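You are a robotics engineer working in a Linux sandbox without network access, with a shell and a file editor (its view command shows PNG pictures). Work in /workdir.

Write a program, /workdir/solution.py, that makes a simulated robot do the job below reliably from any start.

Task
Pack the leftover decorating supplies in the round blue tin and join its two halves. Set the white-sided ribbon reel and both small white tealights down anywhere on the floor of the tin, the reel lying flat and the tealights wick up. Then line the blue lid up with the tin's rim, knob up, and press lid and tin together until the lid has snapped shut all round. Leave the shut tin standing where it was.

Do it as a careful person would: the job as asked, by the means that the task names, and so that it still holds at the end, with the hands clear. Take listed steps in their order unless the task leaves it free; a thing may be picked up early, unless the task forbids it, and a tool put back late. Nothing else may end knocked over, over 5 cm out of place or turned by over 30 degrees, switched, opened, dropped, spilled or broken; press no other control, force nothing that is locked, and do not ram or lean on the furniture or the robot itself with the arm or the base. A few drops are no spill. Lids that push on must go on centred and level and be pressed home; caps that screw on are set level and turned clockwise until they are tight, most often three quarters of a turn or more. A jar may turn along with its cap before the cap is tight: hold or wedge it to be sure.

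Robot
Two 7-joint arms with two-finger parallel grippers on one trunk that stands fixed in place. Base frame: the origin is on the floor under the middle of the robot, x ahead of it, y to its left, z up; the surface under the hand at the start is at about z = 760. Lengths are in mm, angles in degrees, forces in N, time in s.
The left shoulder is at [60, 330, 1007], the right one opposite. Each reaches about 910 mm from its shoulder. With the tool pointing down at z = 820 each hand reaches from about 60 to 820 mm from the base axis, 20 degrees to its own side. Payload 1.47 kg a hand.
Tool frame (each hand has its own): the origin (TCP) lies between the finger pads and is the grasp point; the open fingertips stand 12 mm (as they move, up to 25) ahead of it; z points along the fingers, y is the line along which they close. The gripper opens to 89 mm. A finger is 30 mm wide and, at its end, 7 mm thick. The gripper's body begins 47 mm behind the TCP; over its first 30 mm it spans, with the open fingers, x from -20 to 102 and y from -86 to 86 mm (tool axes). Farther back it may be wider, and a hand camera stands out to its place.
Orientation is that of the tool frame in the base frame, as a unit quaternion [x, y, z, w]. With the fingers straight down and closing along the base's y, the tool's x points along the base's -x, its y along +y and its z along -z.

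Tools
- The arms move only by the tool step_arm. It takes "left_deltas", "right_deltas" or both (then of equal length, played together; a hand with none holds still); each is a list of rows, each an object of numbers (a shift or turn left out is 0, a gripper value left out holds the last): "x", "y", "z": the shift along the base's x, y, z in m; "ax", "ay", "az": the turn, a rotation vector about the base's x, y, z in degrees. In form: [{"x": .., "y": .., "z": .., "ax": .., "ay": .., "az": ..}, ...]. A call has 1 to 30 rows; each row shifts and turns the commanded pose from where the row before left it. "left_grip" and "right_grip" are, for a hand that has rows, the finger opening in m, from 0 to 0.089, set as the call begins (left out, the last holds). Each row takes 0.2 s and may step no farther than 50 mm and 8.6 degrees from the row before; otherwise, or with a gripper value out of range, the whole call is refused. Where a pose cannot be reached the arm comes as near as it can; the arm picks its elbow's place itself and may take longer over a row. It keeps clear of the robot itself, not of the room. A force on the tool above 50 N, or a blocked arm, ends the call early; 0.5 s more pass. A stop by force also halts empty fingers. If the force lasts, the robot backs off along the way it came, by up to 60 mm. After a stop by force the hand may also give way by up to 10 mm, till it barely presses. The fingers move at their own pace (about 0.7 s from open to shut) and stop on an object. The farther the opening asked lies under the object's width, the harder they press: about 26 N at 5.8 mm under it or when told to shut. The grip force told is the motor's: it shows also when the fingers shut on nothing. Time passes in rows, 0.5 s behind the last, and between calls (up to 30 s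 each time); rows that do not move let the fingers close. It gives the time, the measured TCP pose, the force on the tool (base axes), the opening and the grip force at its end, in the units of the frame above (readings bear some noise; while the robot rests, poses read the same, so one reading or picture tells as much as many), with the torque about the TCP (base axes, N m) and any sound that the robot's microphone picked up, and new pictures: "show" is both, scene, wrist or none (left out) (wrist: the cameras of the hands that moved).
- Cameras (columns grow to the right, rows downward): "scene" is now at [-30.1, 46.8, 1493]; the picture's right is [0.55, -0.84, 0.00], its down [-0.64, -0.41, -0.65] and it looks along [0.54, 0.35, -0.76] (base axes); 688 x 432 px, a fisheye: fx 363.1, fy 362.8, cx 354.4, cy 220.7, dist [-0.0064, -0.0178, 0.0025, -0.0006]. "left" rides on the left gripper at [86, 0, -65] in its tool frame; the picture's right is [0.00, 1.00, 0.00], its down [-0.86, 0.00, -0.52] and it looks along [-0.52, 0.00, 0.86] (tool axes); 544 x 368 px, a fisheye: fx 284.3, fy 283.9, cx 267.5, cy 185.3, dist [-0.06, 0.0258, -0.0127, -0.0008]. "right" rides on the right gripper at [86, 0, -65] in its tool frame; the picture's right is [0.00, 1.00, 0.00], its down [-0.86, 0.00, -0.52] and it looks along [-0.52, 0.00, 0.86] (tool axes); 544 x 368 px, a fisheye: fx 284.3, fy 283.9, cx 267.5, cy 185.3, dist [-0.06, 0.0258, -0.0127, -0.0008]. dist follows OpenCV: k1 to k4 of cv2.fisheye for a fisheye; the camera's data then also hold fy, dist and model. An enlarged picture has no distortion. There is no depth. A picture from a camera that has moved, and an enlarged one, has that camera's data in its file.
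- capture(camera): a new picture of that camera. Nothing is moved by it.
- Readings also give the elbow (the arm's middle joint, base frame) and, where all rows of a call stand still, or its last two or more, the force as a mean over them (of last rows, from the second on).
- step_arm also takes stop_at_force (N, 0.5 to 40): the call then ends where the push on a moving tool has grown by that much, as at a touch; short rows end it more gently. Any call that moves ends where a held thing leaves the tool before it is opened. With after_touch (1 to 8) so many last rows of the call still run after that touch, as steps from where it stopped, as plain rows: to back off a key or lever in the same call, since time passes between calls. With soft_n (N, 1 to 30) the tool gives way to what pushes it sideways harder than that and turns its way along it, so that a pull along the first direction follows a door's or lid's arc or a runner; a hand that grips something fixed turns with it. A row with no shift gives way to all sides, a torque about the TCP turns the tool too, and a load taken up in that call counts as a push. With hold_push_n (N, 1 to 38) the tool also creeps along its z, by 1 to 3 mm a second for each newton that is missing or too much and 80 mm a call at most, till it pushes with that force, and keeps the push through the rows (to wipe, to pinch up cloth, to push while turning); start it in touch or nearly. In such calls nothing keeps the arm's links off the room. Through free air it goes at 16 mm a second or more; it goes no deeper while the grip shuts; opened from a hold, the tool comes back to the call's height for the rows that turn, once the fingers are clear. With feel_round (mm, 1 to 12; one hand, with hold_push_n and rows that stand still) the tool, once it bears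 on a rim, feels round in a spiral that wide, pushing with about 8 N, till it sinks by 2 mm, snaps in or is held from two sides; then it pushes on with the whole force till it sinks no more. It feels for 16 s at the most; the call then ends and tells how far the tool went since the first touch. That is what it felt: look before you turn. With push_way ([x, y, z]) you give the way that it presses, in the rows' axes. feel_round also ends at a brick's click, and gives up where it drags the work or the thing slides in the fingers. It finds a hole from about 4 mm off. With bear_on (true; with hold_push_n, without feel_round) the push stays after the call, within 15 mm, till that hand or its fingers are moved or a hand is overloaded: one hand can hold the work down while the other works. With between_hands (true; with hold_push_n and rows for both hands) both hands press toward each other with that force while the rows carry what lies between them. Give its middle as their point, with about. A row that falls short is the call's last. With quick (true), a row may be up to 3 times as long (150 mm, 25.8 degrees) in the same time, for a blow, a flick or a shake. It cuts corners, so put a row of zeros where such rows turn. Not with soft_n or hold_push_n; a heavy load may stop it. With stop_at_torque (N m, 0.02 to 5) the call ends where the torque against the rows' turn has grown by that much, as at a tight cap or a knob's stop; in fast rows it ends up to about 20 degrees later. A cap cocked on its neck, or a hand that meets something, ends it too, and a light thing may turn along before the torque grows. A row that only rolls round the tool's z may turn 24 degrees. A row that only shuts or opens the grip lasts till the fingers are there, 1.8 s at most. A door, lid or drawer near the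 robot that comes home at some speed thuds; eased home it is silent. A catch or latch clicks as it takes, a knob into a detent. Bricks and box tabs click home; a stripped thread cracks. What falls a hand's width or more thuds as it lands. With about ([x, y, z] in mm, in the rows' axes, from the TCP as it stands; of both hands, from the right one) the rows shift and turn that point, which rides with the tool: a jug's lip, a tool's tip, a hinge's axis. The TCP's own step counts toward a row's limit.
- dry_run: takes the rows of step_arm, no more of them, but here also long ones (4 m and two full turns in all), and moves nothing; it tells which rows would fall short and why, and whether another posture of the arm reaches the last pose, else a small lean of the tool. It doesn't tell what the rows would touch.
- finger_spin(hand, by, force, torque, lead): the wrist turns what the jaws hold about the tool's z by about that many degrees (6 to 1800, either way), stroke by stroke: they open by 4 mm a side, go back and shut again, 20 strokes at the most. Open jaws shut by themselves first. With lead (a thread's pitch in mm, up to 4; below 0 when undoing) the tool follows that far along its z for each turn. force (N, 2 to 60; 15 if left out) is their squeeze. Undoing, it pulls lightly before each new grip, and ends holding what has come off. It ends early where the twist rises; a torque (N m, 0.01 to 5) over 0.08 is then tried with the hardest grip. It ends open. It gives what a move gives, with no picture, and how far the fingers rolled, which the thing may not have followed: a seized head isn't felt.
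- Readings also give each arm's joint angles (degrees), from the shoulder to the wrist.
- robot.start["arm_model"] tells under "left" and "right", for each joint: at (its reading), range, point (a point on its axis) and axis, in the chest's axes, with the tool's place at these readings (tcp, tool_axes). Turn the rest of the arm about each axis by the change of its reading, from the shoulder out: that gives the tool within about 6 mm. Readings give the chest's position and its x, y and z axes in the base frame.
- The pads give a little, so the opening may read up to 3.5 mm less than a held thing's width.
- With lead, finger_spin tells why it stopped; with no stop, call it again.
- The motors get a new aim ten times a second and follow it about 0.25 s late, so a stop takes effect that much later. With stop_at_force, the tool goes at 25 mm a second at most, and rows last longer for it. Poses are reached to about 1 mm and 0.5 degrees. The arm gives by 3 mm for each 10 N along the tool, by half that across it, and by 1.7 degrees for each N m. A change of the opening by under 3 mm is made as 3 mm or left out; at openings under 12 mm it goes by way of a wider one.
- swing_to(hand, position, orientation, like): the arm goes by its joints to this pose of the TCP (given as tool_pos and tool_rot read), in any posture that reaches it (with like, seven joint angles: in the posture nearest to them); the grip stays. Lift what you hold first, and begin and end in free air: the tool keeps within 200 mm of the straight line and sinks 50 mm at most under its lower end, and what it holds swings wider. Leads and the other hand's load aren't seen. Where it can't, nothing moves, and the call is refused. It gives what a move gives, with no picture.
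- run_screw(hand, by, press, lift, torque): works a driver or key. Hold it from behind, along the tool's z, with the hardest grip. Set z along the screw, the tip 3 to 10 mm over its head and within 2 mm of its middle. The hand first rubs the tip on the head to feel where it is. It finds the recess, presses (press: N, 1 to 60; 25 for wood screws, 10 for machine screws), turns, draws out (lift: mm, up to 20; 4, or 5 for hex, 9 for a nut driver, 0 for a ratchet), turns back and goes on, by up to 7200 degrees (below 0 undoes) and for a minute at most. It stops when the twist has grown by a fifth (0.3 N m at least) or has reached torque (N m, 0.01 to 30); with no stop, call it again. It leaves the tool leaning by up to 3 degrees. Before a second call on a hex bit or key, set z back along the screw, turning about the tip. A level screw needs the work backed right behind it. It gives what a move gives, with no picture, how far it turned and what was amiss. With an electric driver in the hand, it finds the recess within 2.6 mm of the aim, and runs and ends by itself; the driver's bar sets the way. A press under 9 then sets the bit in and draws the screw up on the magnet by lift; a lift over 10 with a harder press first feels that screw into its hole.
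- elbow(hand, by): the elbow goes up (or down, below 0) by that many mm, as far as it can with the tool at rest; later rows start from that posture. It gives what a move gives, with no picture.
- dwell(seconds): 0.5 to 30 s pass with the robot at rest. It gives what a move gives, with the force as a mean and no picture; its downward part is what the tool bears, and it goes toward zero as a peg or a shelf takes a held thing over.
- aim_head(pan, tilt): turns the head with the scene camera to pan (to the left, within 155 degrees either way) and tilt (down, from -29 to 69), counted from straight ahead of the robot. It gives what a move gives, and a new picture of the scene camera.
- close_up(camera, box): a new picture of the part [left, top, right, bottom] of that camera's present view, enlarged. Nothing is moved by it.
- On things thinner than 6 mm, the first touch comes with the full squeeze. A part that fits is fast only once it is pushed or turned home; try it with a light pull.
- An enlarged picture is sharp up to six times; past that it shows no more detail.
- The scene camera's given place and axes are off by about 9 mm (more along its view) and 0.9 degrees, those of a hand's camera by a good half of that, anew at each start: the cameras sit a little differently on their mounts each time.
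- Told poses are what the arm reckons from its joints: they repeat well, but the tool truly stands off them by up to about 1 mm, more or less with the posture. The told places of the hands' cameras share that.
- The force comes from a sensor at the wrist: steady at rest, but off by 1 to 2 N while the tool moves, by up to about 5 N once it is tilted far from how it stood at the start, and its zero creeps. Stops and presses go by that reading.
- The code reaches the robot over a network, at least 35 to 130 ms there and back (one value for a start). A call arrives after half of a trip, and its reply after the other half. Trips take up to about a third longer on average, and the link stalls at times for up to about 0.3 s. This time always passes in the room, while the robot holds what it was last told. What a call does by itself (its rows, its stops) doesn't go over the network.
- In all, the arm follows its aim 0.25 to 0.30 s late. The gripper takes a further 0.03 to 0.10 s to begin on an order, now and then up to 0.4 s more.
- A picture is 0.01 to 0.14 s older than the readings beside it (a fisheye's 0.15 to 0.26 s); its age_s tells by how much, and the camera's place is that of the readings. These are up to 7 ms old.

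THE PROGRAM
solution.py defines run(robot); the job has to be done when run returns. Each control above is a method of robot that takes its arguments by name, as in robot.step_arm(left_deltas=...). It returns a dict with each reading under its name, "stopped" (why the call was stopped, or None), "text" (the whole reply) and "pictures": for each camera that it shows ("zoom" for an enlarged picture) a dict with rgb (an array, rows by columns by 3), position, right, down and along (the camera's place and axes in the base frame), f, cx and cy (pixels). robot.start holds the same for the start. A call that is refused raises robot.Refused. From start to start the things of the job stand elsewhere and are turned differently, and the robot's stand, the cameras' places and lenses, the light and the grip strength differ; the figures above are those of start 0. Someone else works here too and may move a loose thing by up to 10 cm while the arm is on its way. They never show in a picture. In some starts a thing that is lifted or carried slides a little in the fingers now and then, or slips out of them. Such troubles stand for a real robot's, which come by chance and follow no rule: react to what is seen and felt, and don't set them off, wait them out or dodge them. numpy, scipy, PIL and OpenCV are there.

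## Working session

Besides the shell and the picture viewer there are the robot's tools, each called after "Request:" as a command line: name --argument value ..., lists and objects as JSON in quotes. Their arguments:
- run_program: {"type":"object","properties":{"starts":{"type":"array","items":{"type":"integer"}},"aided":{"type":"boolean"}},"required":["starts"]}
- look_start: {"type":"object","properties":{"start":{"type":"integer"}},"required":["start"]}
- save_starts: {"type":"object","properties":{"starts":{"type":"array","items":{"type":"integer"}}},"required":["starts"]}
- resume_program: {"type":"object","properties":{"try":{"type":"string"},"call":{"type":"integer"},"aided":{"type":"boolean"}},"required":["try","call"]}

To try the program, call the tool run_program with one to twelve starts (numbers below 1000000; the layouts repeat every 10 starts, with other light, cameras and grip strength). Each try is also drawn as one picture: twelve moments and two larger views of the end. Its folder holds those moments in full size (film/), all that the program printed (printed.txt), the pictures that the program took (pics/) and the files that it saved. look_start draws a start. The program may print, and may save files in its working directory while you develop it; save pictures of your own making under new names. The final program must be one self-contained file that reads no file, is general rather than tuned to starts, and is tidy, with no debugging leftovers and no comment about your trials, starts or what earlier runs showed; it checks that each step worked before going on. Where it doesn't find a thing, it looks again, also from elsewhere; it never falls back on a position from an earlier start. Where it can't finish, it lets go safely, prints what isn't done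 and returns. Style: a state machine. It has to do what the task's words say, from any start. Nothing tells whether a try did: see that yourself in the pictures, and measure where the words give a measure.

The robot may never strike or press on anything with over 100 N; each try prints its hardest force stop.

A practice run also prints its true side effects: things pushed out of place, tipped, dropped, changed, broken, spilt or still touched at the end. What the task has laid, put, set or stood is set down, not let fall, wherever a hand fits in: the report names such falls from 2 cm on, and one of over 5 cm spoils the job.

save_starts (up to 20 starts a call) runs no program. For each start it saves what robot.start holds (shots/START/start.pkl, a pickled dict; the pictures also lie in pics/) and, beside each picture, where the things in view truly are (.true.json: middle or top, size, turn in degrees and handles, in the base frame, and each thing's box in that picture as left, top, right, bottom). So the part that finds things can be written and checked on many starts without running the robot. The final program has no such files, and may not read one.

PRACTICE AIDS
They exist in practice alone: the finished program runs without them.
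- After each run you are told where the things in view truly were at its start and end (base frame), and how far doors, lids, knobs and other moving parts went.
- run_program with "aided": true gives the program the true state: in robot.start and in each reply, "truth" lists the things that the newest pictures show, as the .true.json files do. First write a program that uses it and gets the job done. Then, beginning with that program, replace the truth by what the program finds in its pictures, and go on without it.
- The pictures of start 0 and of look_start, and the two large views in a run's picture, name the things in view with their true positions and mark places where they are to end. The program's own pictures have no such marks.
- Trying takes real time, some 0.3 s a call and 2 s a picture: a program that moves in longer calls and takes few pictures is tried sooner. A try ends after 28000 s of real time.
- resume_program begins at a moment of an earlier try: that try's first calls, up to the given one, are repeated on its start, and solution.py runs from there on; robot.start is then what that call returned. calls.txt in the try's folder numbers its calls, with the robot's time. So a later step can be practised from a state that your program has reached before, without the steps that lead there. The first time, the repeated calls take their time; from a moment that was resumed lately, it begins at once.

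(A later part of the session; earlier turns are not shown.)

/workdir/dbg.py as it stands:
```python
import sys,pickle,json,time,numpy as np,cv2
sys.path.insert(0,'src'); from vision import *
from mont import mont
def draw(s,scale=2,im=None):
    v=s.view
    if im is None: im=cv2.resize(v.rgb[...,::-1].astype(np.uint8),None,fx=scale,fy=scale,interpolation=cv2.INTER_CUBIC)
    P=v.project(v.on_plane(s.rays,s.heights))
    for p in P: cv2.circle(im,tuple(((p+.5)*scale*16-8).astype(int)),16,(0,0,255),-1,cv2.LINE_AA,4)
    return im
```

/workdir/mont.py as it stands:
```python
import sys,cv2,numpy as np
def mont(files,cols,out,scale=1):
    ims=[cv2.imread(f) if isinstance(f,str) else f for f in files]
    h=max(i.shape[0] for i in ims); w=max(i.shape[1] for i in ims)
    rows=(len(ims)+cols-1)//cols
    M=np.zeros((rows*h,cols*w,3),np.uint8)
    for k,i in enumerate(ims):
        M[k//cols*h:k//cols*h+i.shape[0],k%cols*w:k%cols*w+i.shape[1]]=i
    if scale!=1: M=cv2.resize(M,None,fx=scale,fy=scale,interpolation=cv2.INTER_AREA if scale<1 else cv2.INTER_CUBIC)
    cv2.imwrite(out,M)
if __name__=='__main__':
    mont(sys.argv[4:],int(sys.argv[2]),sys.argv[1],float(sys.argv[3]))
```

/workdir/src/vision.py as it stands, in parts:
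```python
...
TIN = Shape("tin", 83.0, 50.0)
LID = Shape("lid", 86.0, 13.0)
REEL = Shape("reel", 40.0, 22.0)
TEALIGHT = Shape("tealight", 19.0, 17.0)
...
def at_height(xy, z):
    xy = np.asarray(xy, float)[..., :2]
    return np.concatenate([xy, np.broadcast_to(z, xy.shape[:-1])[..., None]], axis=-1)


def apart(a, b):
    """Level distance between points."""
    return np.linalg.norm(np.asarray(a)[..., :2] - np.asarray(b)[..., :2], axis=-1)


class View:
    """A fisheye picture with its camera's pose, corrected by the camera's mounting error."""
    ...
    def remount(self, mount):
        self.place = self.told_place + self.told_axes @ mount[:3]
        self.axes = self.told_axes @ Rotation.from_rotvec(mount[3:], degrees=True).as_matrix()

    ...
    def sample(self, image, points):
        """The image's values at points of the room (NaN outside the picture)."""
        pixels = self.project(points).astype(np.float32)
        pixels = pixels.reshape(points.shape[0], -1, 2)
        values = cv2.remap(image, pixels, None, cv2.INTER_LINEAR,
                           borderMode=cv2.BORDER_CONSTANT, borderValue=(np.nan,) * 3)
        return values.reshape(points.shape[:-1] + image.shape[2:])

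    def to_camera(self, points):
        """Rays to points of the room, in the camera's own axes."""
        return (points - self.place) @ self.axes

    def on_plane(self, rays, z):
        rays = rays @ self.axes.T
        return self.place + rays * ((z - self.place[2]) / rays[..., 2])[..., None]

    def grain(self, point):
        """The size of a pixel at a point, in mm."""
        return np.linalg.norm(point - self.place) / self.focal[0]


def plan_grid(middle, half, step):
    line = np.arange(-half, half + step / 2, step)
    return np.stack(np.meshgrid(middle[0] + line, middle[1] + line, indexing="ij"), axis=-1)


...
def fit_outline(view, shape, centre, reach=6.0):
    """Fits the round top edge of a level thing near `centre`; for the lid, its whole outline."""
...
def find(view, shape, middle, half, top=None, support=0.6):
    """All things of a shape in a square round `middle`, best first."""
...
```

```bash
cd /workdir && cat >> src/vision.py <<'E'


def fit_mount(sightings):
    """The camera's mounting error from several sightings of one thing, and the misfit that is left in mm."""
    shape = sightings[0].shape

    def misfits(unknown):
        parts = []
        for sighting in sightings:
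            sighting.view.remount(unknown[:6])
            edge = sighting.view.on_plane(sighting.rays, sighting.heights)
            parts.append((apart(edge, unknown[6:]) - shape.radius) / np.sqrt(len(edge)))
        return np.concatenate(parts)

    guess = np.concatenate([np.zeros(6), sightings[-1].centre[:2]])
    usual = np.repeat([6.0, 0.4], 3)
    best = least_squares(lambda unknown: np.concatenate([misfits(unknown) / 0.25, unknown[:6] / usual]), guess).x
    return best[:6], np.linalg.norm(misfits(best)) / np.sqrt(len(sightings))
E
cat > ev2.py <<'E'
import sys,pickle,json,time,numpy as np
sys.path.insert(0,'src'); from vision import *
N={'ribbon reel':REEL,'craft tin':TIN,'lid':LID,'tealight':TEALIGHT}
def truths(x): return [(N[t['name']],np.array(t['centre'][:2])) for t in x['truth'] if t['name'] in N and 'centre' in t]
def calib(d,h):
    X=[x for x in d if x['hand']==h and x['tag']=='cal']
    tin=[c for s,c in truths(X[0]) if s is TIN][0]
    S=[];m=None
    for i in (0,1,3,5):
        v=View(X[i]['pic'],m); v.doubt=18
        f=find(v,TIN,tin,30)
        if f: S.append(f[0]); m,e=fit_mount(S)
    return m,e,len(S)
if __name__=='__main__':
  M={}
  for st in (0,2,3,4,5,6,7,8,9):
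    d=pickle.load(open(f'runs/008_start{st}/data.pkl','rb'))
    for h in ('left','right'):
        m,e,n=calib(d,h); M[st,h]=m
        print(st,h[0],n,m[:3].round(1),m[3:].round(2),round(e,2))
        out=''
        for x in d:
            if x['hand']!=h or x['tag']=='cal': continue
            v=View(x['pic'],m)
            if x['tag'][:4]=='scan': sh=TEALIGHT; c=np.array(list(map(float,x['tag'][4:].split('_'))))
            else:
                sh={'lid':LID,'reel':REEL,'tinlow':TIN}[x['tag']]; c=[c for s,c in truths(x) if s is sh][0]
            f=find(v,sh,c,30,support=.4)
            out+=' | '+sh.name[:3]+(' %.1f %.1f r%.1f s%.1f'%(*(f[0].centre[:2]-c),f[0].radius-sh.radius,f[0].support) if f else ' none')
        print('     ',out)
  pickle.dump(M,open('mounts.pkl','wb'))
E
python ev2.py
```

```text
0 l 4 [1.8 1.6 9.8] [0.09 0.25 0.14] 0.23
       | tea -0.2 -0.4 r-0.2 s1.0 | tea -0.3 -0.8 r-0.2 s1.0 | tea -0.2 -0.8 r-0.2 s1.0 | tea -0.1 -0.8 r-0.2 s1.0 | ree 0.6 -0.4 r0.0 s1.0 | ree 0.1 0.0 r0.1 s1.0
0 r 4 [-1.1  2.9 -3. ] [-0.19  0.19  0.13] 0.23
       | tea -0.3 -1.1 r-0.2 s1.0 | tea -0.8 -1.1 r-0.2 s1.0 | tea -0.5 -1.1 r-0.3 s1.0 | tea -0.4 -1.3 r-0.2 s1.0 | lid 0.9 -1.0 r-0.6 s1.0 | lid 1.7 -0.8 r0.0 s0.9 | tin 0.3 -1.0 r-0.1 s0.7
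2 l 4 [ 4.2 -1.9  7.6] [-0.09 -0.14 -0.12] 0.24
       | tea -1.4 -0.0 r-0.3 s1.0 | tea -1.4 0.5 r-0.2 s1.0 | tea -1.6 -0.3 r-0.3 s1.0 | tea -1.7 -0.5 r-0.3 s1.0 | ree -0.9 -0.2 r-0.0 s1.0 | ree -0.5 -0.2 r0.0 s1.0
2 r 4 [-2.4  2.6 -6. ] [-0.24 -0.14 -0.06] 0.23
       | tea -2.1 -0.7 r-0.2 s1.0 | tea -2.6 -1.1 r-0.3 s1.0 | tea -3.2 -1.2 r-0.4 s1.0 | tea -1.6 -0.9 r-0.2 s1.0 | lid -0.9 -1.6 r-0.7 s1.0 | lid 0.5 -0.9 r0.1 s0.9 | tin -0.6 -0.9 r-0.1 s0.8
3 l 4 [-1.3  1.6 -5.8] [-0.3   0.22  0.14] 0.28
       | tea -0.6 -0.0 r-0.2 s1.0 | tea -1.2 0.7 r-0.2 s1.0 | tea -1.3 0.2 r-0.2 s0.9 | tea -1.2 0.3 r-0.3 s1.0 | ree -0.6 0.1 r0.1 s1.0 | ree -0.6 0.2 r0.1 s1.0
3 r 4 [ -0.6   3.1 -15.2] [ 0.08 -0.2  -0.12] 0.24
       | tea -0.1 -1.3 r-0.2 s1.0 | tea -0.7 -0.3 r-0.3 s1.0 | tea -1.3 -0.6 r-0.3 s1.0 | tea -1.4 -1.3 r-0.3 s1.0 | lid 1.0 -1.5 r-0.7 s0.9 | lid 1.7 -1.3 r-0.1 s0.9 | tin 0.8 -0.9 r0.1 s0.8
4 l 4 [-3.7 -0.5  3.6] [-0.4   0.24  0.16] 0.29
       | tea -0.3 -0.2 r-0.2 s1.0 | tea -0.6 -0.2 r-0.0 s1.0 | tea -0.5 -0.5 r-0.0 s1.0 | tea -0.1 -0.8 r-0.2 s1.0 | tea -0.7 0.1 r-0.2 s1.0 | tea -0.9 -0.3 r-0.1 s1.0 | tea -1.2 -0.1 r-0.1 s1.0 | tea -0.6 -1.0 r-0.2 s1.0 | ree 0.2 0.0 r0.2 s0.9 | ree 0.2 -0.0 r0.1 s1.0
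4 r 4 [ 0.4  0.9 10.7] [-0.32 -0.01 -0.01] 0.31
       | lid 0.9 0.4 r-0.5 s0.9 | lid 1.2 0.2 r0.1 s0.9 | tin 0.3 0.7 r0.1 s0.7
5 l 4 [ -4.8   5.8 -14.3] [ 0.08 -0.48 -0.25] 0.28
       | tea -0.1 0.0 r-0.2 s1.0 | tea -0.2 0.1 r-0.3 s1.0 | tea -0.5 -0.4 r-0.2 s1.0 | tea 0.2 -0.5 r-0.1 s1.0 | tea 0.4 -0.8 r-0.1 s1.0 | tea -0.5 0.2 r-0.2 s1.0 | tea -0.2 0.0 r-0.1 s1.0 | tea -0.1 -0.6 r-0.1 s1.0 | ree 0.9 0.1 r0.1 s1.0 | ree 0.1 -0.5 r-0.0 s1.0
5 r 4 [0.6 2.8 0.6] [0.12 0.58 0.35] 0.28
       | lid 0.9 -1.0 r-0.7 s0.9 | lid 1.8 -1.2 r-0.2 s0.9 | tin 0.9 -1.2 r-0.2 s0.7
6 l 4 [ 0.9  6.2 -4.5] [-0.41  0.14  0.08] 0.23
       | tea -2.4 -0.6 r-0.1 s1.0 | tea -1.9 -0.1 r-0.0 s1.0 | tea -2.0 0.0 r0.0 s1.0 | tea -2.4 -0.4 r-0.3 s1.0 | ree -1.4 -0.3 r0.1 s1.0 | ree -1.5 -0.0 r0.0 s1.0
6 r 4 [ 0.2 -1.9 -9.8] [-0.35  0.02  0.02] 0.25
       | tea -1.1 0.4 r-0.1 s1.0 | tea -1.5 0.7 r-0.2 s1.0 | tea -2.0 0.5 r-0.1 s1.0 | tea -1.5 0.7 r-0.1 s1.0 | lid -0.1 -0.1 r-0.7 s0.9 | lid 0.4 0.3 r-0.1 s0.9 | tin -0.7 0.8 r-0.0 s0.8
7 l 4 [-5.2 -0.4  1.3] [0.09 0.01 0.05] 0.21
       | tea -0.4 -0.3 r-0.1 s1.0 | tea -0.3 0.8 r-0.1 s1.0 | tea -0.9 0.4 r-0.1 s1.0 | tea -0.5 -0.5 r-0.1 s1.0 | ree 0.4 0.3 r0.1 s0.9 | ree 0.1 0.2 r0.1 s1.0
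7 r 4 [-4.  -2.1 -9.1] [-0.68  0.04  0.05] 0.27
       | tea -0.6 0.2 r-0.3 s1.0 | tea -0.6 1.0 r-0.3 s1.0 | tea -1.0 0.8 r-0.4 s1.0 | tea -0.8 -0.1 r-0.3 s1.0 | lid 1.6 0.5 r-0.6 s0.9 | lid 1.8 0.5 r0.0 s0.8 | tin 0.9 0.9 r-0.0 s0.8
8 l 4 [-3.8  0.4  0.7] [ 0.05 -0.22 -0.11] 0.23
       | tea 0.5 0.2 r-0.2 s1.0 | tea 0.4 0.0 r-0.2 s1.0 | tea -0.2 -0.2 r-0.2 s1.0 | tea -0.2 -0.5 r-0.2 s1.0 | ree 0.3 -0.2 r0.0 s1.0 | ree 8.9 30.7 r-0.1 s1.0
8 r 4 [-1.9  2.  13.4] [-0.19  0.21  0.14] 0.26
       | tea -1.7 -0.3 r-0.0 s1.0 | tea -2.2 -0.7 r0.0 s1.0 | tea -2.0 -1.4 r0.1 s1.0 | tea -1.8 -0.9 r-0.0 s1.0 | lid -0.3 -1.2 r-0.7 s0.9 | lid -0.0 -1.0 r0.0 s0.9 | tin -1.0 -0.8 r-0.1 s0.7
9 l 4 [ 0.2 -2.2 -4.2] [-0.17  0.17  0.09] 0.26
       | tea -1.1 -1.1 r-0.1 s1.0 | tea -1.4 -1.0 r-0.1 s1.0 | tea -1.6 -1.8 r-0.2 s1.0 | tea -0.7 -1.5 r-0.1 s1.0 | tea -1.6 -0.7 r-0.2 s1.0 | tea -1.9 -0.5 r-0.2 s1.0 | tea -2.1 -1.3 r-0.2 s1.0 | tea -1.4 -1.3 r-0.3 s1.0 | ree -0.8 -0.4 r0.1 s1.0 | ree -0.5 -0.7 r0.1 s1.0
9 r 4 [ 2.5  0.2 -5.1] [0.07 0.11 0.05] 0.25
       | lid -0.3 -1.1 r-0.8 s0.9 | lid 0.2 -1.1 r-0.2 s0.9 | tin -1.0 -0.6 r-0.0 s0.7
```

```bash
cd /workdir && cat > ev3.py <<'E'
from dbg import *
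from ev2 import truths
M=pickle.load(open('mounts.pkl','rb'))
cases=[]
for st in (0,2,3,4,5,6,7,8,9):
    d=pickle.load(open(f'runs/008_start{st}/data.pkl','rb'))
    for tag in sorted({x['tag'] for x in d if x['tag'][:4]=='scan'}):
        X=[x for x in d if x['tag']==tag]
        c=np.array(list(map(float,tag[4:].split('_'))))
        cases.append((st,c,[View(x['pic'],M[st,x['hand']]) for x in X],X))
def sweep(views,c,half=130,step=2.0):
    grid=plan_grid(c,half,step)
    levels=TABLE+np.arange(0,112,4.0)
    ims=[cv2.GaussianBlur(np.log(v.rgb+12),(0,0),0.9) for v in views]
    G=np.stack([v.sample(im,at_height(grid,TABLE)) for v,im in zip(views,ims)])
    gain=np.nanmedian((G-np.nanmean(G,axis=0)).reshape(len(views),-1,3),axis=1)
    cost=[]
    for z in levels:
        S=np.stack([v.sample(im,at_height(grid,z))-g for v,im,g in zip(views,ims,gain)])
        dev=np.nanmean(np.abs(S-np.nanmean(S,axis=0)),axis=(0,3))
        cost.append(np.nan_to_num(dev,nan=0.1))
    return grid,levels,np.array(cost),G-gain[:,None,None]
if __name__=='__main__':
    import warnings; warnings.simplefilter('ignore')
    ims=[]
    for st,c,V,X in cases:
        if not(c[1]<0 and st in (0,2,6,8)): continue
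        t=time.time(); grid,L,cost,G=sweep(V,c)
        C=np.array([cv2.GaussianBlur(np.minimum(k,0.12).astype(np.float32),(0,0),2.0) for k in cost])
        best=C.argmin(0); H=np.where(C.min(0)<0.6*C[0]-0.004,L[best]-TABLE,0)
        print(st,c,time.time()-t)
        f=lambda a:cv2.resize(np.clip(np.nan_to_num(a),0,255).astype(np.uint8),None,fx=2.4,fy=2.4,interpolation=cv2.INTER_NEAREST)
        ims+=[f((np.exp(G[0])-12)[...,::-1]*1.8),f((np.exp(G[2])-12)[...,::-1]*1.8),cv2.cvtColor(f(cost[0]*1500),8),cv2.applyColorMap(f((L[best]-TABLE)*2.3),cv2.COLORMAP_TURBO),cv2.applyColorMap(f(H*2.3),cv2.COLORMAP_TURBO)]
    mont(ims,5,'v/a.png')
E
python ev3.py
```

```text
0 [598. -88.] 0.2286984920501709
2 [ 649. -117.] 0.21502280235290527
6 [ 645. -249.] 0.20717692375183105
8 [ 700. -269.] 0.2096114158630371
```

View /workdir/v/a.png

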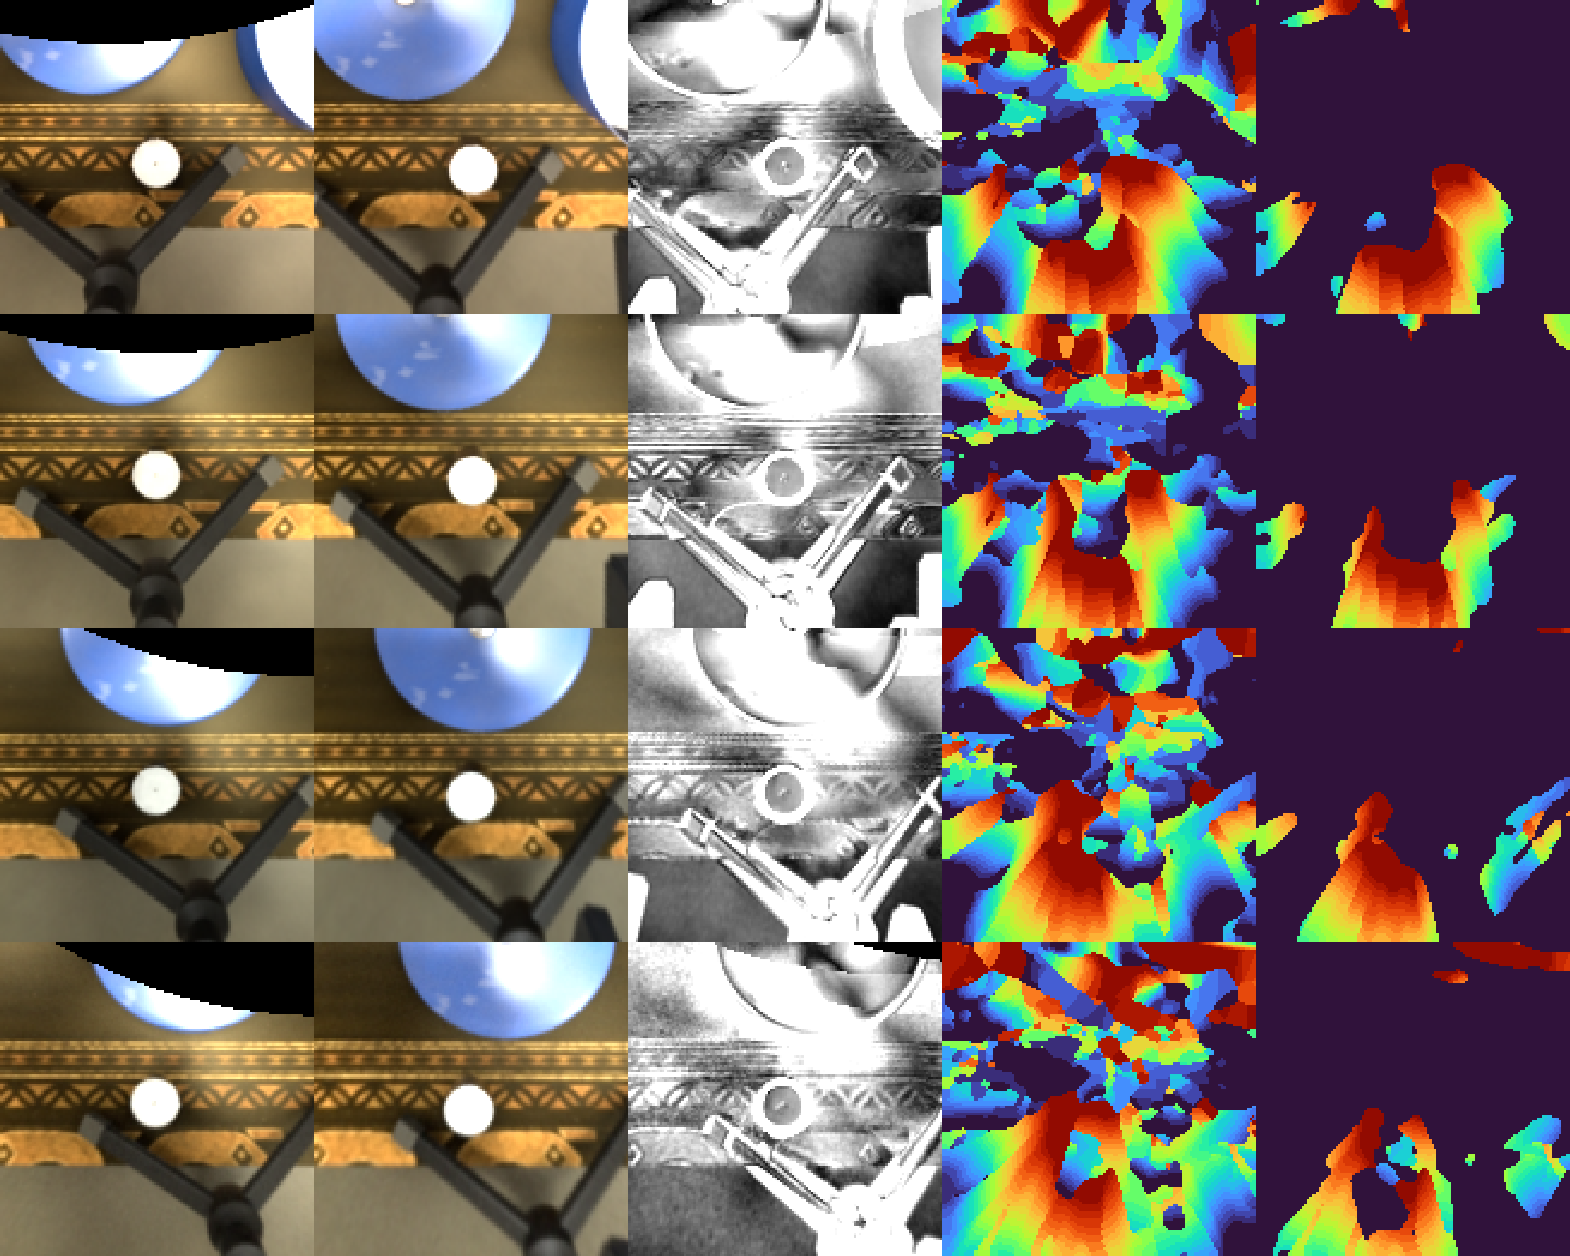

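```bash
cd /workdir && cat > ev4.py <<'E'
from ev3 import *
import warnings; warnings.simplefilter('ignore')
def feat(v):
    im=np.log(v.rgb+15)
    im=np.dstack([im.mean(2),1.5*(im[...,0]-im[...,2])])
    return cv2.GaussianBlur(im,(0,0),0.8)-cv2.GaussianBlur(im,(0,0),3.0)
def cloud(views,c,half=150,step=1.25):
    F=[feat(v) for v in views]
    levels=TABLE+np.arange(0,120,2.5)
    out=[]
    grid=at_height(plan_grid(c,half,step),TABLE)
    for r,ref in enumerate(views):
        own=ref.sample(F[r],grid)
        rays=ref.to_camera(grid)
        size=cv2.GaussianBlur(np.abs(own).sum(-1),(0,0),2.0)
        cost=[]
        for z in levels:
            P=ref.on_plane(rays,z)
            D=[cv2.GaussianBlur(np.abs(v.sample(f,P)-own).sum(-1),(0,0),2.0) for v,f in zip(views,F) if v is not ref]
            D=np.sort(np.nan_to_num(np.array(D),nan=1.0),axis=0)
            cost.append(D[:2].mean(0))
        cost=np.array(cost)
        best=cost.argmin(0); low=cost.min(0)
        ok=(low<0.5*cost[:2].min(0))&(low<0.6*size)&(size>0.04)&(best>2)&(best<len(levels)-1)
        out.append(ref.on_plane(rays[ok],levels[best[ok]]))
    return out
def tripod(X):
    L=[]
    for x in X:
        for t in x['truth']:
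            if t['name']=='tripod leg': L.append((np.array(t['pivot']),2*np.array(t['centre'])-t['pivot']))
    return L
def show(c,P,X,half=130,s=1.5):
    im=np.zeros((int(2*half*s),int(2*half*s),3),np.uint8)
    uv=lambda p:(int((p[1]-c[1]+half)*s),int((p[0]-c[0]+half)*s))
    lut=cv2.applyColorMap(np.arange(256,dtype=np.uint8)[None],cv2.COLORMAP_TURBO)[0]
    for p in P[np.argsort(P[:,2])]: cv2.circle(im,uv(p),1,lut[int(np.clip((p[2]-760)*2.1+15,0,255))].tolist(),-1)
    for a,b in tripod(X): cv2.line(im,uv(a),uv(b),(255,255,255),1)
    cv2.circle(im,uv(c),int(19*s),(255,255,255),1)
    cv2.rectangle(im,(0,0),im.shape[:2],(90,90,90),1)
    return im
if __name__=='__main__':
    from scipy.spatial import cKDTree
    ims=[]
    for st,c,V,X in cases:
        if not(c[1]<0 and st in (0,2,6,8)): continue
        t=time.time(); C=cloud(V,c); print(time.time()-t,[len(k) for k in C])
        P=np.concatenate(C); votes=sum(cKDTree(k).query(P,distance_upper_bound=3)[0]<3 for k in C)
        ims+=[show(c,P,X),show(c,P[votes>=2],X),show(c,P[votes>=3],X),show(c,P[votes>=4],X)]
    mont(ims,4,'v/a.png')
E
python ev4.py
```

```text
3.1377577781677246 [5564, 7150, 9121, 7280]
2.935659170150757 [4498, 6526, 6286, 4671]
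2.930487632751465 [5232, 7493, 8681, 7221]
2.965122938156128 [2643, 3179, 4421, 4424]
```

View /workdir/v/a.png

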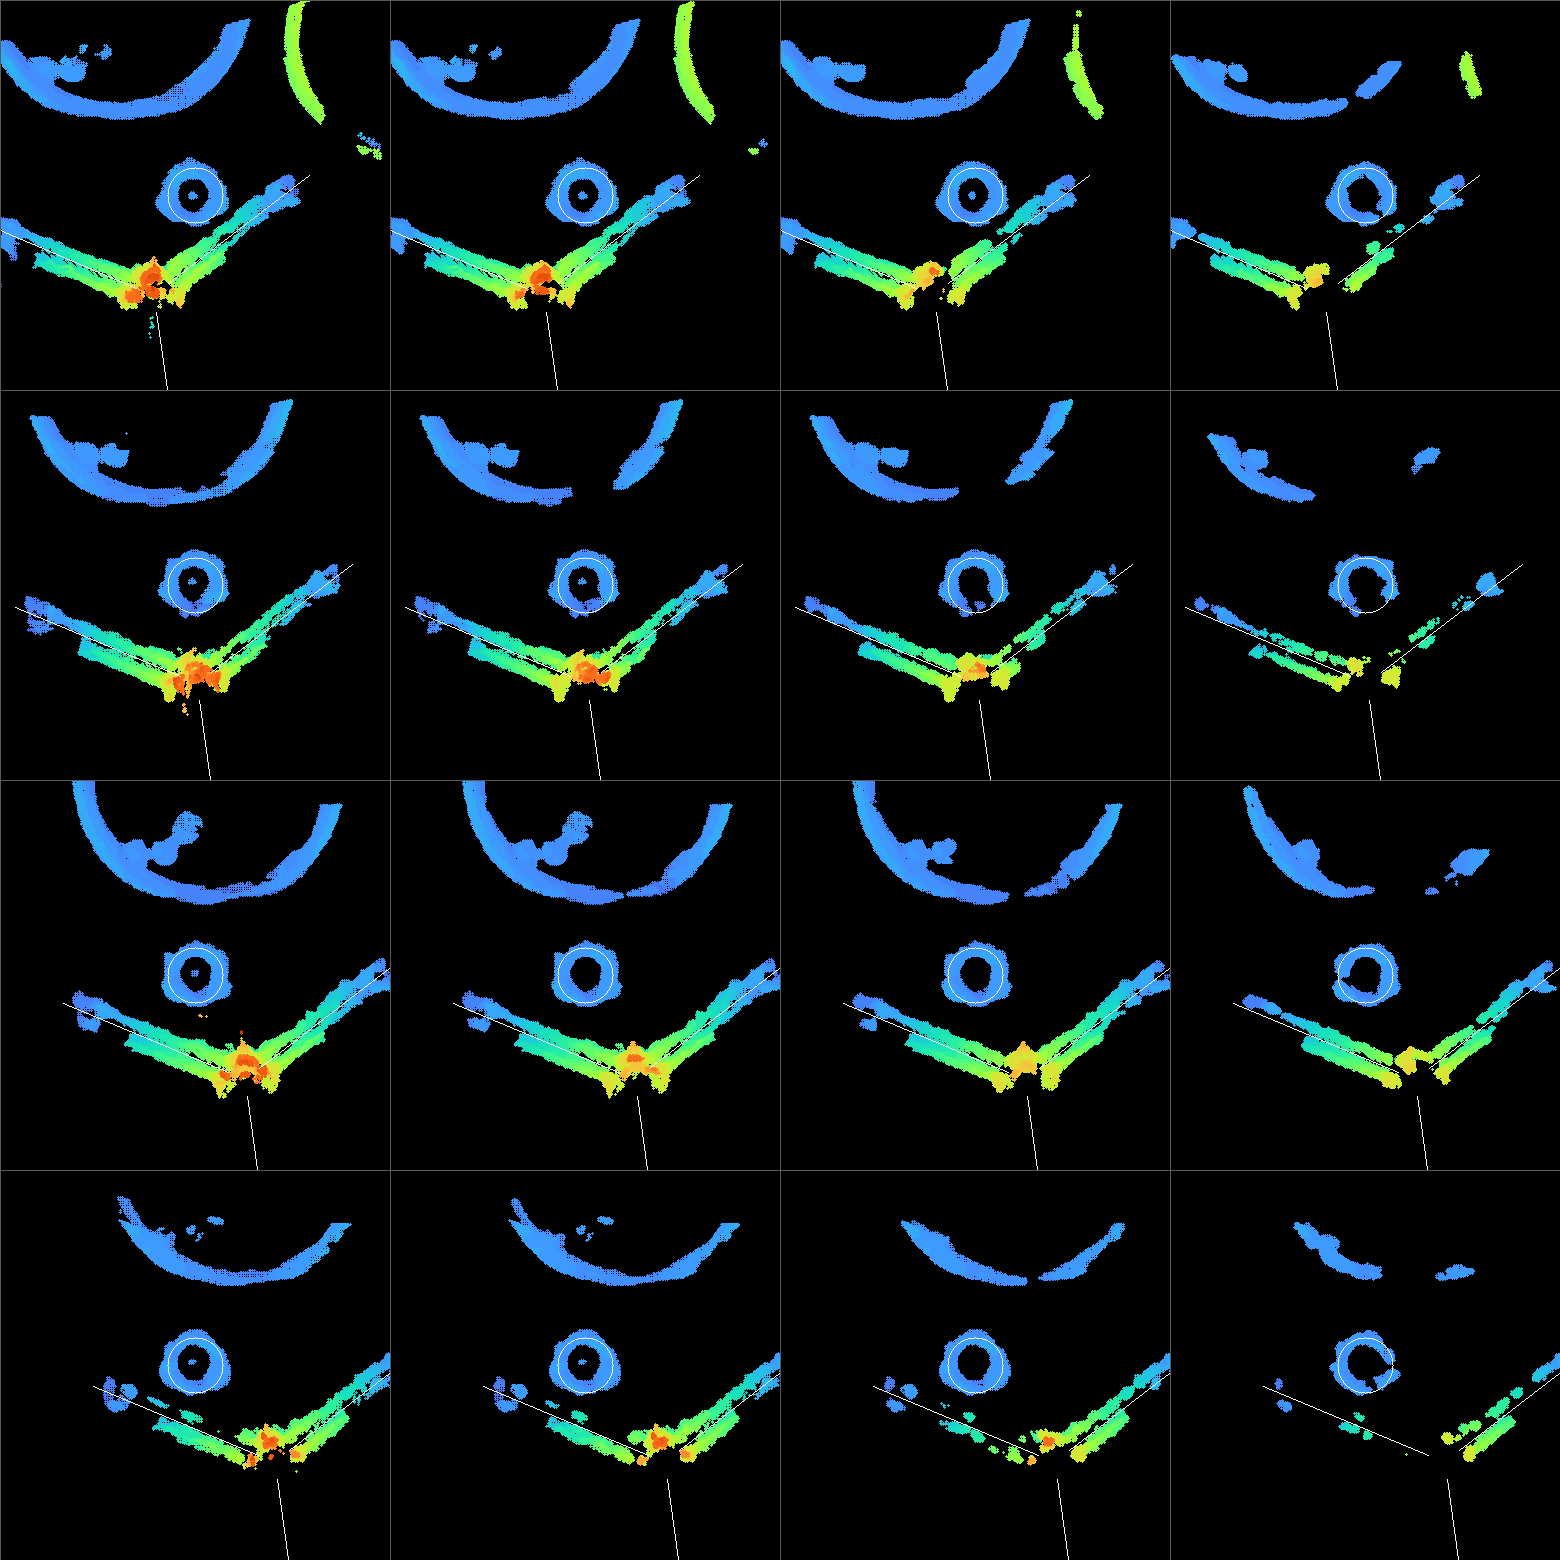

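```bash
cd /workdir && ls runs/004_start0 | tr '\n' ' ' && python - <<'E'
import pickle,cv2
from mont import mont
ims=[]
for n in 'reel_held reel_set reel_after t1_held t1_over t1_after t2_after lid_held lid_on'.split():
    r=pickle.load(open(f'runs/004_start0/{n}.pkl','rb'))
    ims.append(list(r['pictures'].values())[0]['rgb'][...,::-1])
mont(ims,3,'v/a.png',1)
E
```

```text
calls.txt end_z.pkl end_z_zoom.png film film.png lid_after.pkl lid_after_right.png lid_at.pkl lid_at_right.png lid_held.pkl lid_held_right.png lid_hover.pkl lid_hover_right.png lid_on.pkl lid_on_right.png lid_on_z.pkl lid_on_z_zoom.png lid_over.pkl lid_over2.pkl lid_over2_right.png lid_over_right.png pics printed.txt reel_after.pkl reel_after_left.png reel_at.pkl reel_at_left.png reel_held.pkl reel_held_left.png reel_hover.pkl reel_hover_left.png reel_low.pkl reel_low_left.png reel_over.pkl reel_over_left.png reel_set.pkl reel_set_left.png solution.py t1_after.pkl t1_after_left.png t1_at.pkl t1_at_left.png t1_held.pkl t1_held_left.png t1_hover.pkl t1_hover_left.png t1_low.pkl t1_low_left.png t1_over.pkl t1_over_left.png t1_set.pkl t1_set_left.png t2_after.pkl t2_after_right.png t2_at.pkl t2_at_right.png t2_held.pkl t2_held_right.png t2_hover.pkl t2_hover_right.png t2_low.pkl t2_low_right.png t2_over.pkl t2_over_right.png t2_set.pkl t2_set_right.png 
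```

View /workdir/v/a.png

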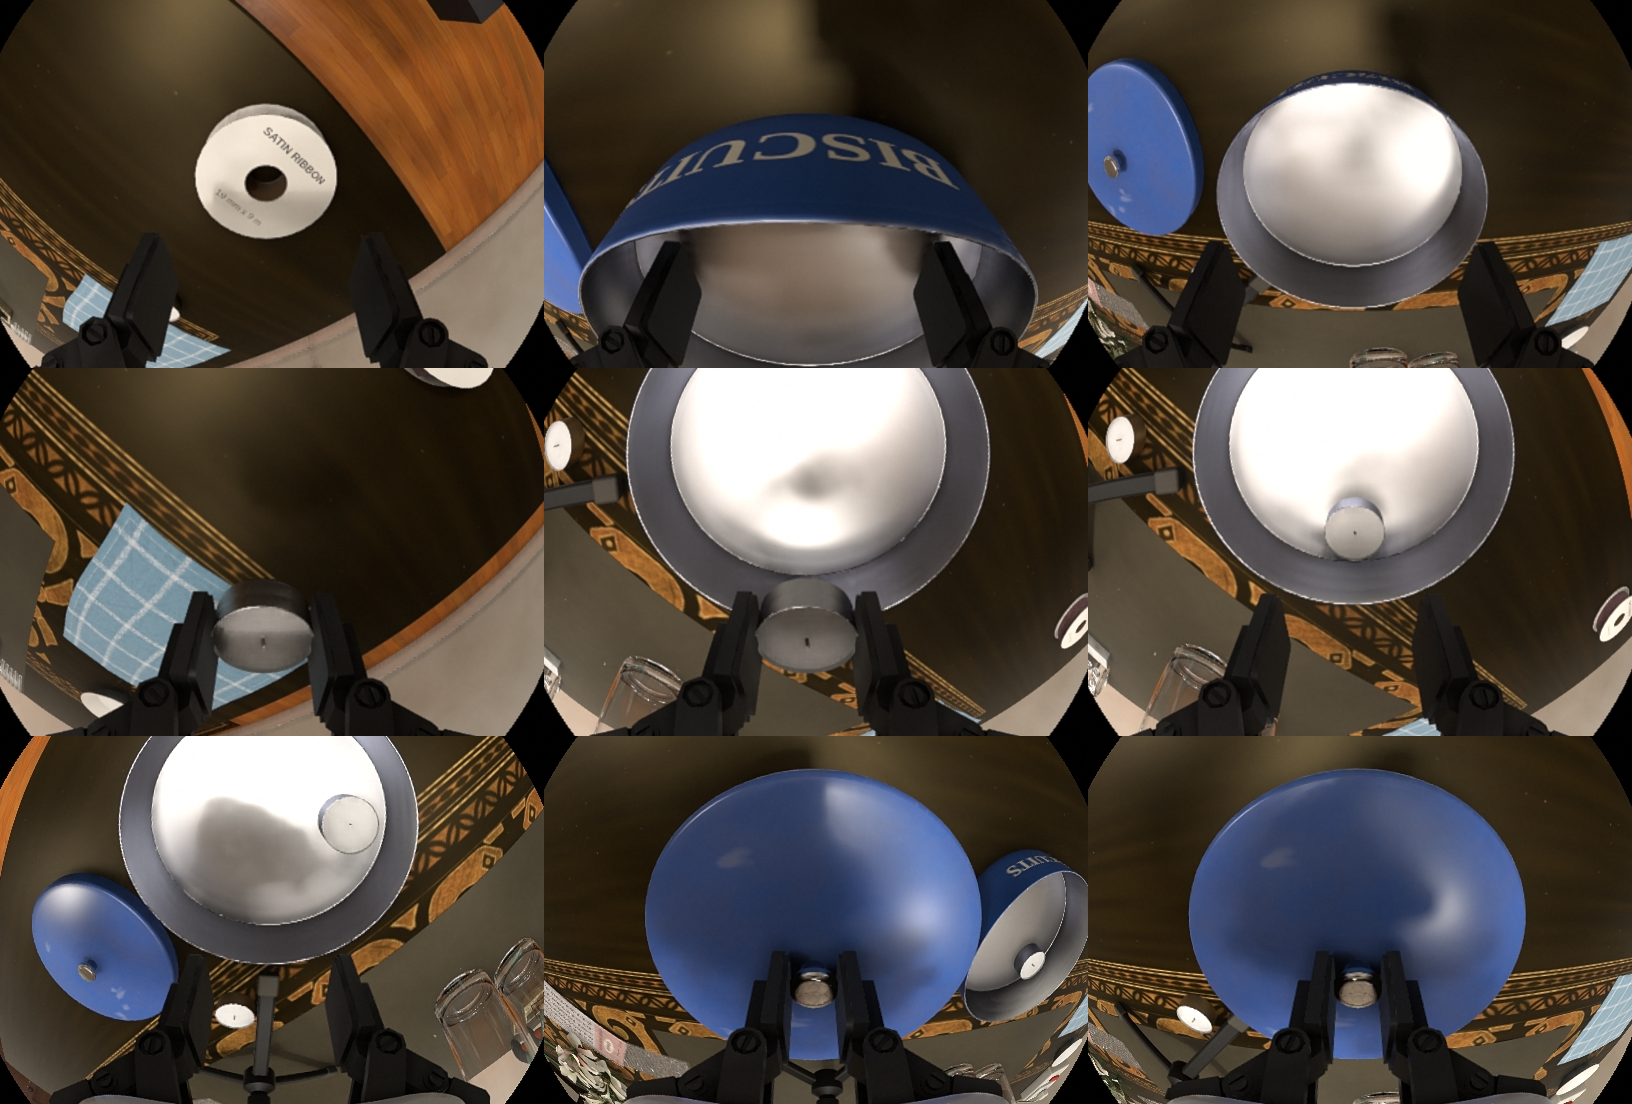

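```bash
cd /workdir && ls runs/003_start0 runs/006_start0 runs/004_start0/pics | tr '\n' ' '; cat runs/004_start0/pics/$(ls runs/004_start0/pics | grep json | sed -n 8p) | head -c 900; python mont.py v/a.png 2 1 runs/004_start0/lid_on_z_zoom.png runs/004_start0/end_z_zoom.png
```

```text
runs/003_start0: calls.txt f20.pkl f20_zoom.png f50.pkl f50_zoom.png f89.pkl f89_zoom.png film film.png fside.pkl fside_zoom.png knobside.pkl knobside_zoom.png knobtop.pkl knobtop_zoom.png lidside.pkl lidside_zoom.png pics printed.txt reelside.pkl reelside_zoom.png solution.py tlside.pkl tlside_zoom.png  runs/004_start0/pics: 000_left.json 000_left.png 000_right.json 000_right.png 000_scene.json 000_scene.png 002_scene.json 002_scene.png 005_left.json 005_left.png 007_left.json 007_left.png 010_left.json 010_left.png 013_left.json 013_left.png 017_left.json 017_left.png 022_left.json 022_left.png 024_left.json 024_left.png 028_left.json 028_left.png 030_left.json 030_left.png 032_left.json 032_left.png 036_left.json 036_left.png 040_left.json 040_left.png 045_left.json 045_left.png 047_left.json 047_left.png 052_right.json 052_right.png 054_right.json 054_right.png 057_right.json 057_right.png 060_right.json 060_right.png 064_right.json 064_right.png 069_right.json 069_right.png 071_right.json 071_right.png 075_right.json 075_right.png 080_right.json 080_right.png 083_right.json 083_right.png 087_right.json 087_right.png 089_right.json 089_right.png 117_right.json 117_right.png 118_scene.json 118_scene.png 119_zoom.json 119_zoom.png 123_right.json 123_right.png 126_scene.json 126_scene.png 127_zoom.json 127_zoom.png  runs/006_start0: calls.txt film film.png k0_open.pkl k0_open_zoom.png k0_up.pkl k0_up2.pkl k0_up2_left.png k0_up_zoom.png k0_w60.pkl k0_w60_zoom.png k0_w63.pkl k0_w63_zoom.png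 k0_w66.pkl k0_w66_zoom.png k0_w69.pkl k0_w69_zoom.png k0_w72.pkl k0_w72_zoom.png k0_w76.pkl k0_w76_zoom.png k1_open.pkl k1_open_zoom.png k1_up.pkl k1_up2.pkl k1_up2_left.png k1_up_zoom.png k2_open.pkl k2_open_zoom.png k2_up.pkl k2_up2.pkl k2_up2_left.png k2_up_zoom.png k3_open.pkl k3_open_zoom.png k3_up.pkl k3_up2.pkl k3_up2_left.png k3_up_zoom.png pics printed.txt solution.py x.pkl x_left.png {"position": [299.6, 369.1, 925.8], "right": [-0.7061, 0.7082, 0.0003], "down": [0.6061, 0.6039, 0.5176], "along": [0.3663, 0.3656, -0.8557], "f": 284.3, "cx": 267.5, "cy": 185.3, "fy": 283.9, "dist": [-0.06, 0.0258, -0.0127, -0.0008], "model": "fisheye", "age_s": 0.232}
```

View /workdir/v/a.png

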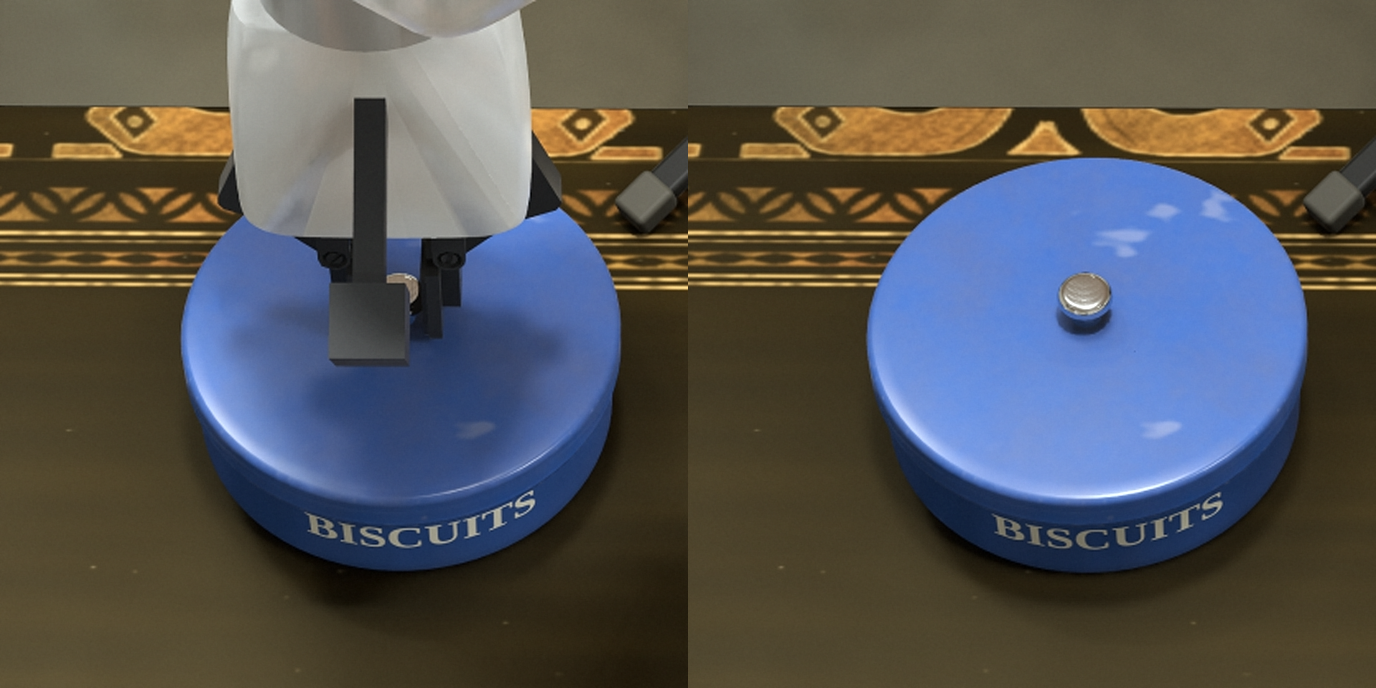

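```bash
cd /workdir && cat > t.py <<'E'
from dbg import *
from ev2 import truths
M=pickle.load(open('mounts.pkl','rb'))
G=[]
for st in (0,2,3,4,5,6,7,8,9):
    d=pickle.load(open(f'runs/008_start{st}/data.pkl','rb'))
    S=[]
    for x in d:
        if x['hand']=='right' and (x['tag'] in('lid','cal')):
            c=[c for s,c in truths(x) if s is LID]
            if not c: continue
            v=View(x['pic'],M[st,'right']); s=fit_outline(v,LID,at_height(c[0],773.),5)
            if s and s.support>.5: S.append((x['tag'],s))
    G.append(S)
def res(x,tags):
    out=[]
    for k,S in enumerate(G):
        c=x[2+2*k:4+2*k]
        for tag,s in S:
            if tag not in tags: continue
            m=s.heights>770
            out.append((apart(s.view.on_plane(s.rays[m],x[1]),c)-x[0])/s.view.grain(s.centre))
    return np.concatenate(out)
x0=np.concatenate([[86,773]]+[S[-1][1].centre[:2] for S in G])
for tags in (('lid',),('lid','cal')):
    r=least_squares(res,x0,args=(tags,),loss='soft_l1',f_scale=.3); print(r.x[:2],np.std(res(r.x,tags)))
x=r.x
A=[]
for k,S in enumerate(G):
    c=x[2+2*k:4+2*k]
    for tag,s in S:
        P=s.view.on_plane(s.rays,773.); out=(P[:,:2]-c)/apart(P,c)[:,None]
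        D=P-s.view.place; slope=(D[:,:2]*out).sum(1)/-D[:,2]
        A+=[(a,b,tag=='lid',s.view.grain(s.centre)) for a,b in zip(slope,apart(P,c))]
A=np.array(A)
for lo in np.arange(-1.2,2.2,.2):
    m=(A[:,0]>lo)&(A[:,0]<lo+.2)
    print(round(lo+.1,1),[(int((m&q).sum()),np.median(A[m&q,1]).round(2)) for q in (A[:,3]<.6,(A[:,3]>.6)&(A[:,2]>0),A[:,2]==0) if (m&q).sum()])
for k,S in enumerate(G): print(x[2+2*k:4+2*k].round(1),end='')
E
python t.py
```

```text
[ 84.37305244 775.6202668 ] 0.3740685914981733
[ 84.55065337 775.19975698] 0.8128752122284175
-1.1 [(65, np.float64(97.47))]
-0.9 [(261, np.float64(95.66))]
-0.7 [(486, np.float64(93.61))]
-0.5 [(407, np.float64(91.24))]
-0.3 [(298, np.float64(89.0))]
-0.1 [(93, np.float64(85.39)), (31, np.float64(86.32))]
0.1 [(109, np.float64(84.82)), (405, np.float64(84.85)), (185, np.float64(84.85))]
0.3 [(63, np.float64(85.14)), (260, np.float64(85.29)), (193, np.float64(85.08))]
0.5 [(51, np.float64(85.54)), (265, np.float64(85.58)), (194, np.float64(85.37))]
0.7 [(52, np.float64(86.03)), (316, np.float64(85.91)), (231, np.float64(85.77))]
0.9 [(58, np.float64(86.65)), (75, np.float64(86.46)), (307, np.float64(86.17))]
1.1 [(82, np.float64(87.27)), (100, np.float64(86.84)), (279, np.float64(86.46))]
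1.3 [(16, np.float64(87.26)), (11, np.float64(86.64)), (237, np.float64(87.22))]
1.5 [(150, np.float64(87.56))]
1.7 [(68, np.float64(88.5))]
1.9 [(66, np.float64(89.96))]
2.1 [(85, np.float64(90.83))]
[ 460.1 -141. ][ 508.8 -141.1][ 510.9 -241.2][ 559.9 -189.7][ 510.2 -241.1][ 509.2 -239.6][ 511.5 -189.4][ 558.6 -240.9][ 459.1 -240.8]
```

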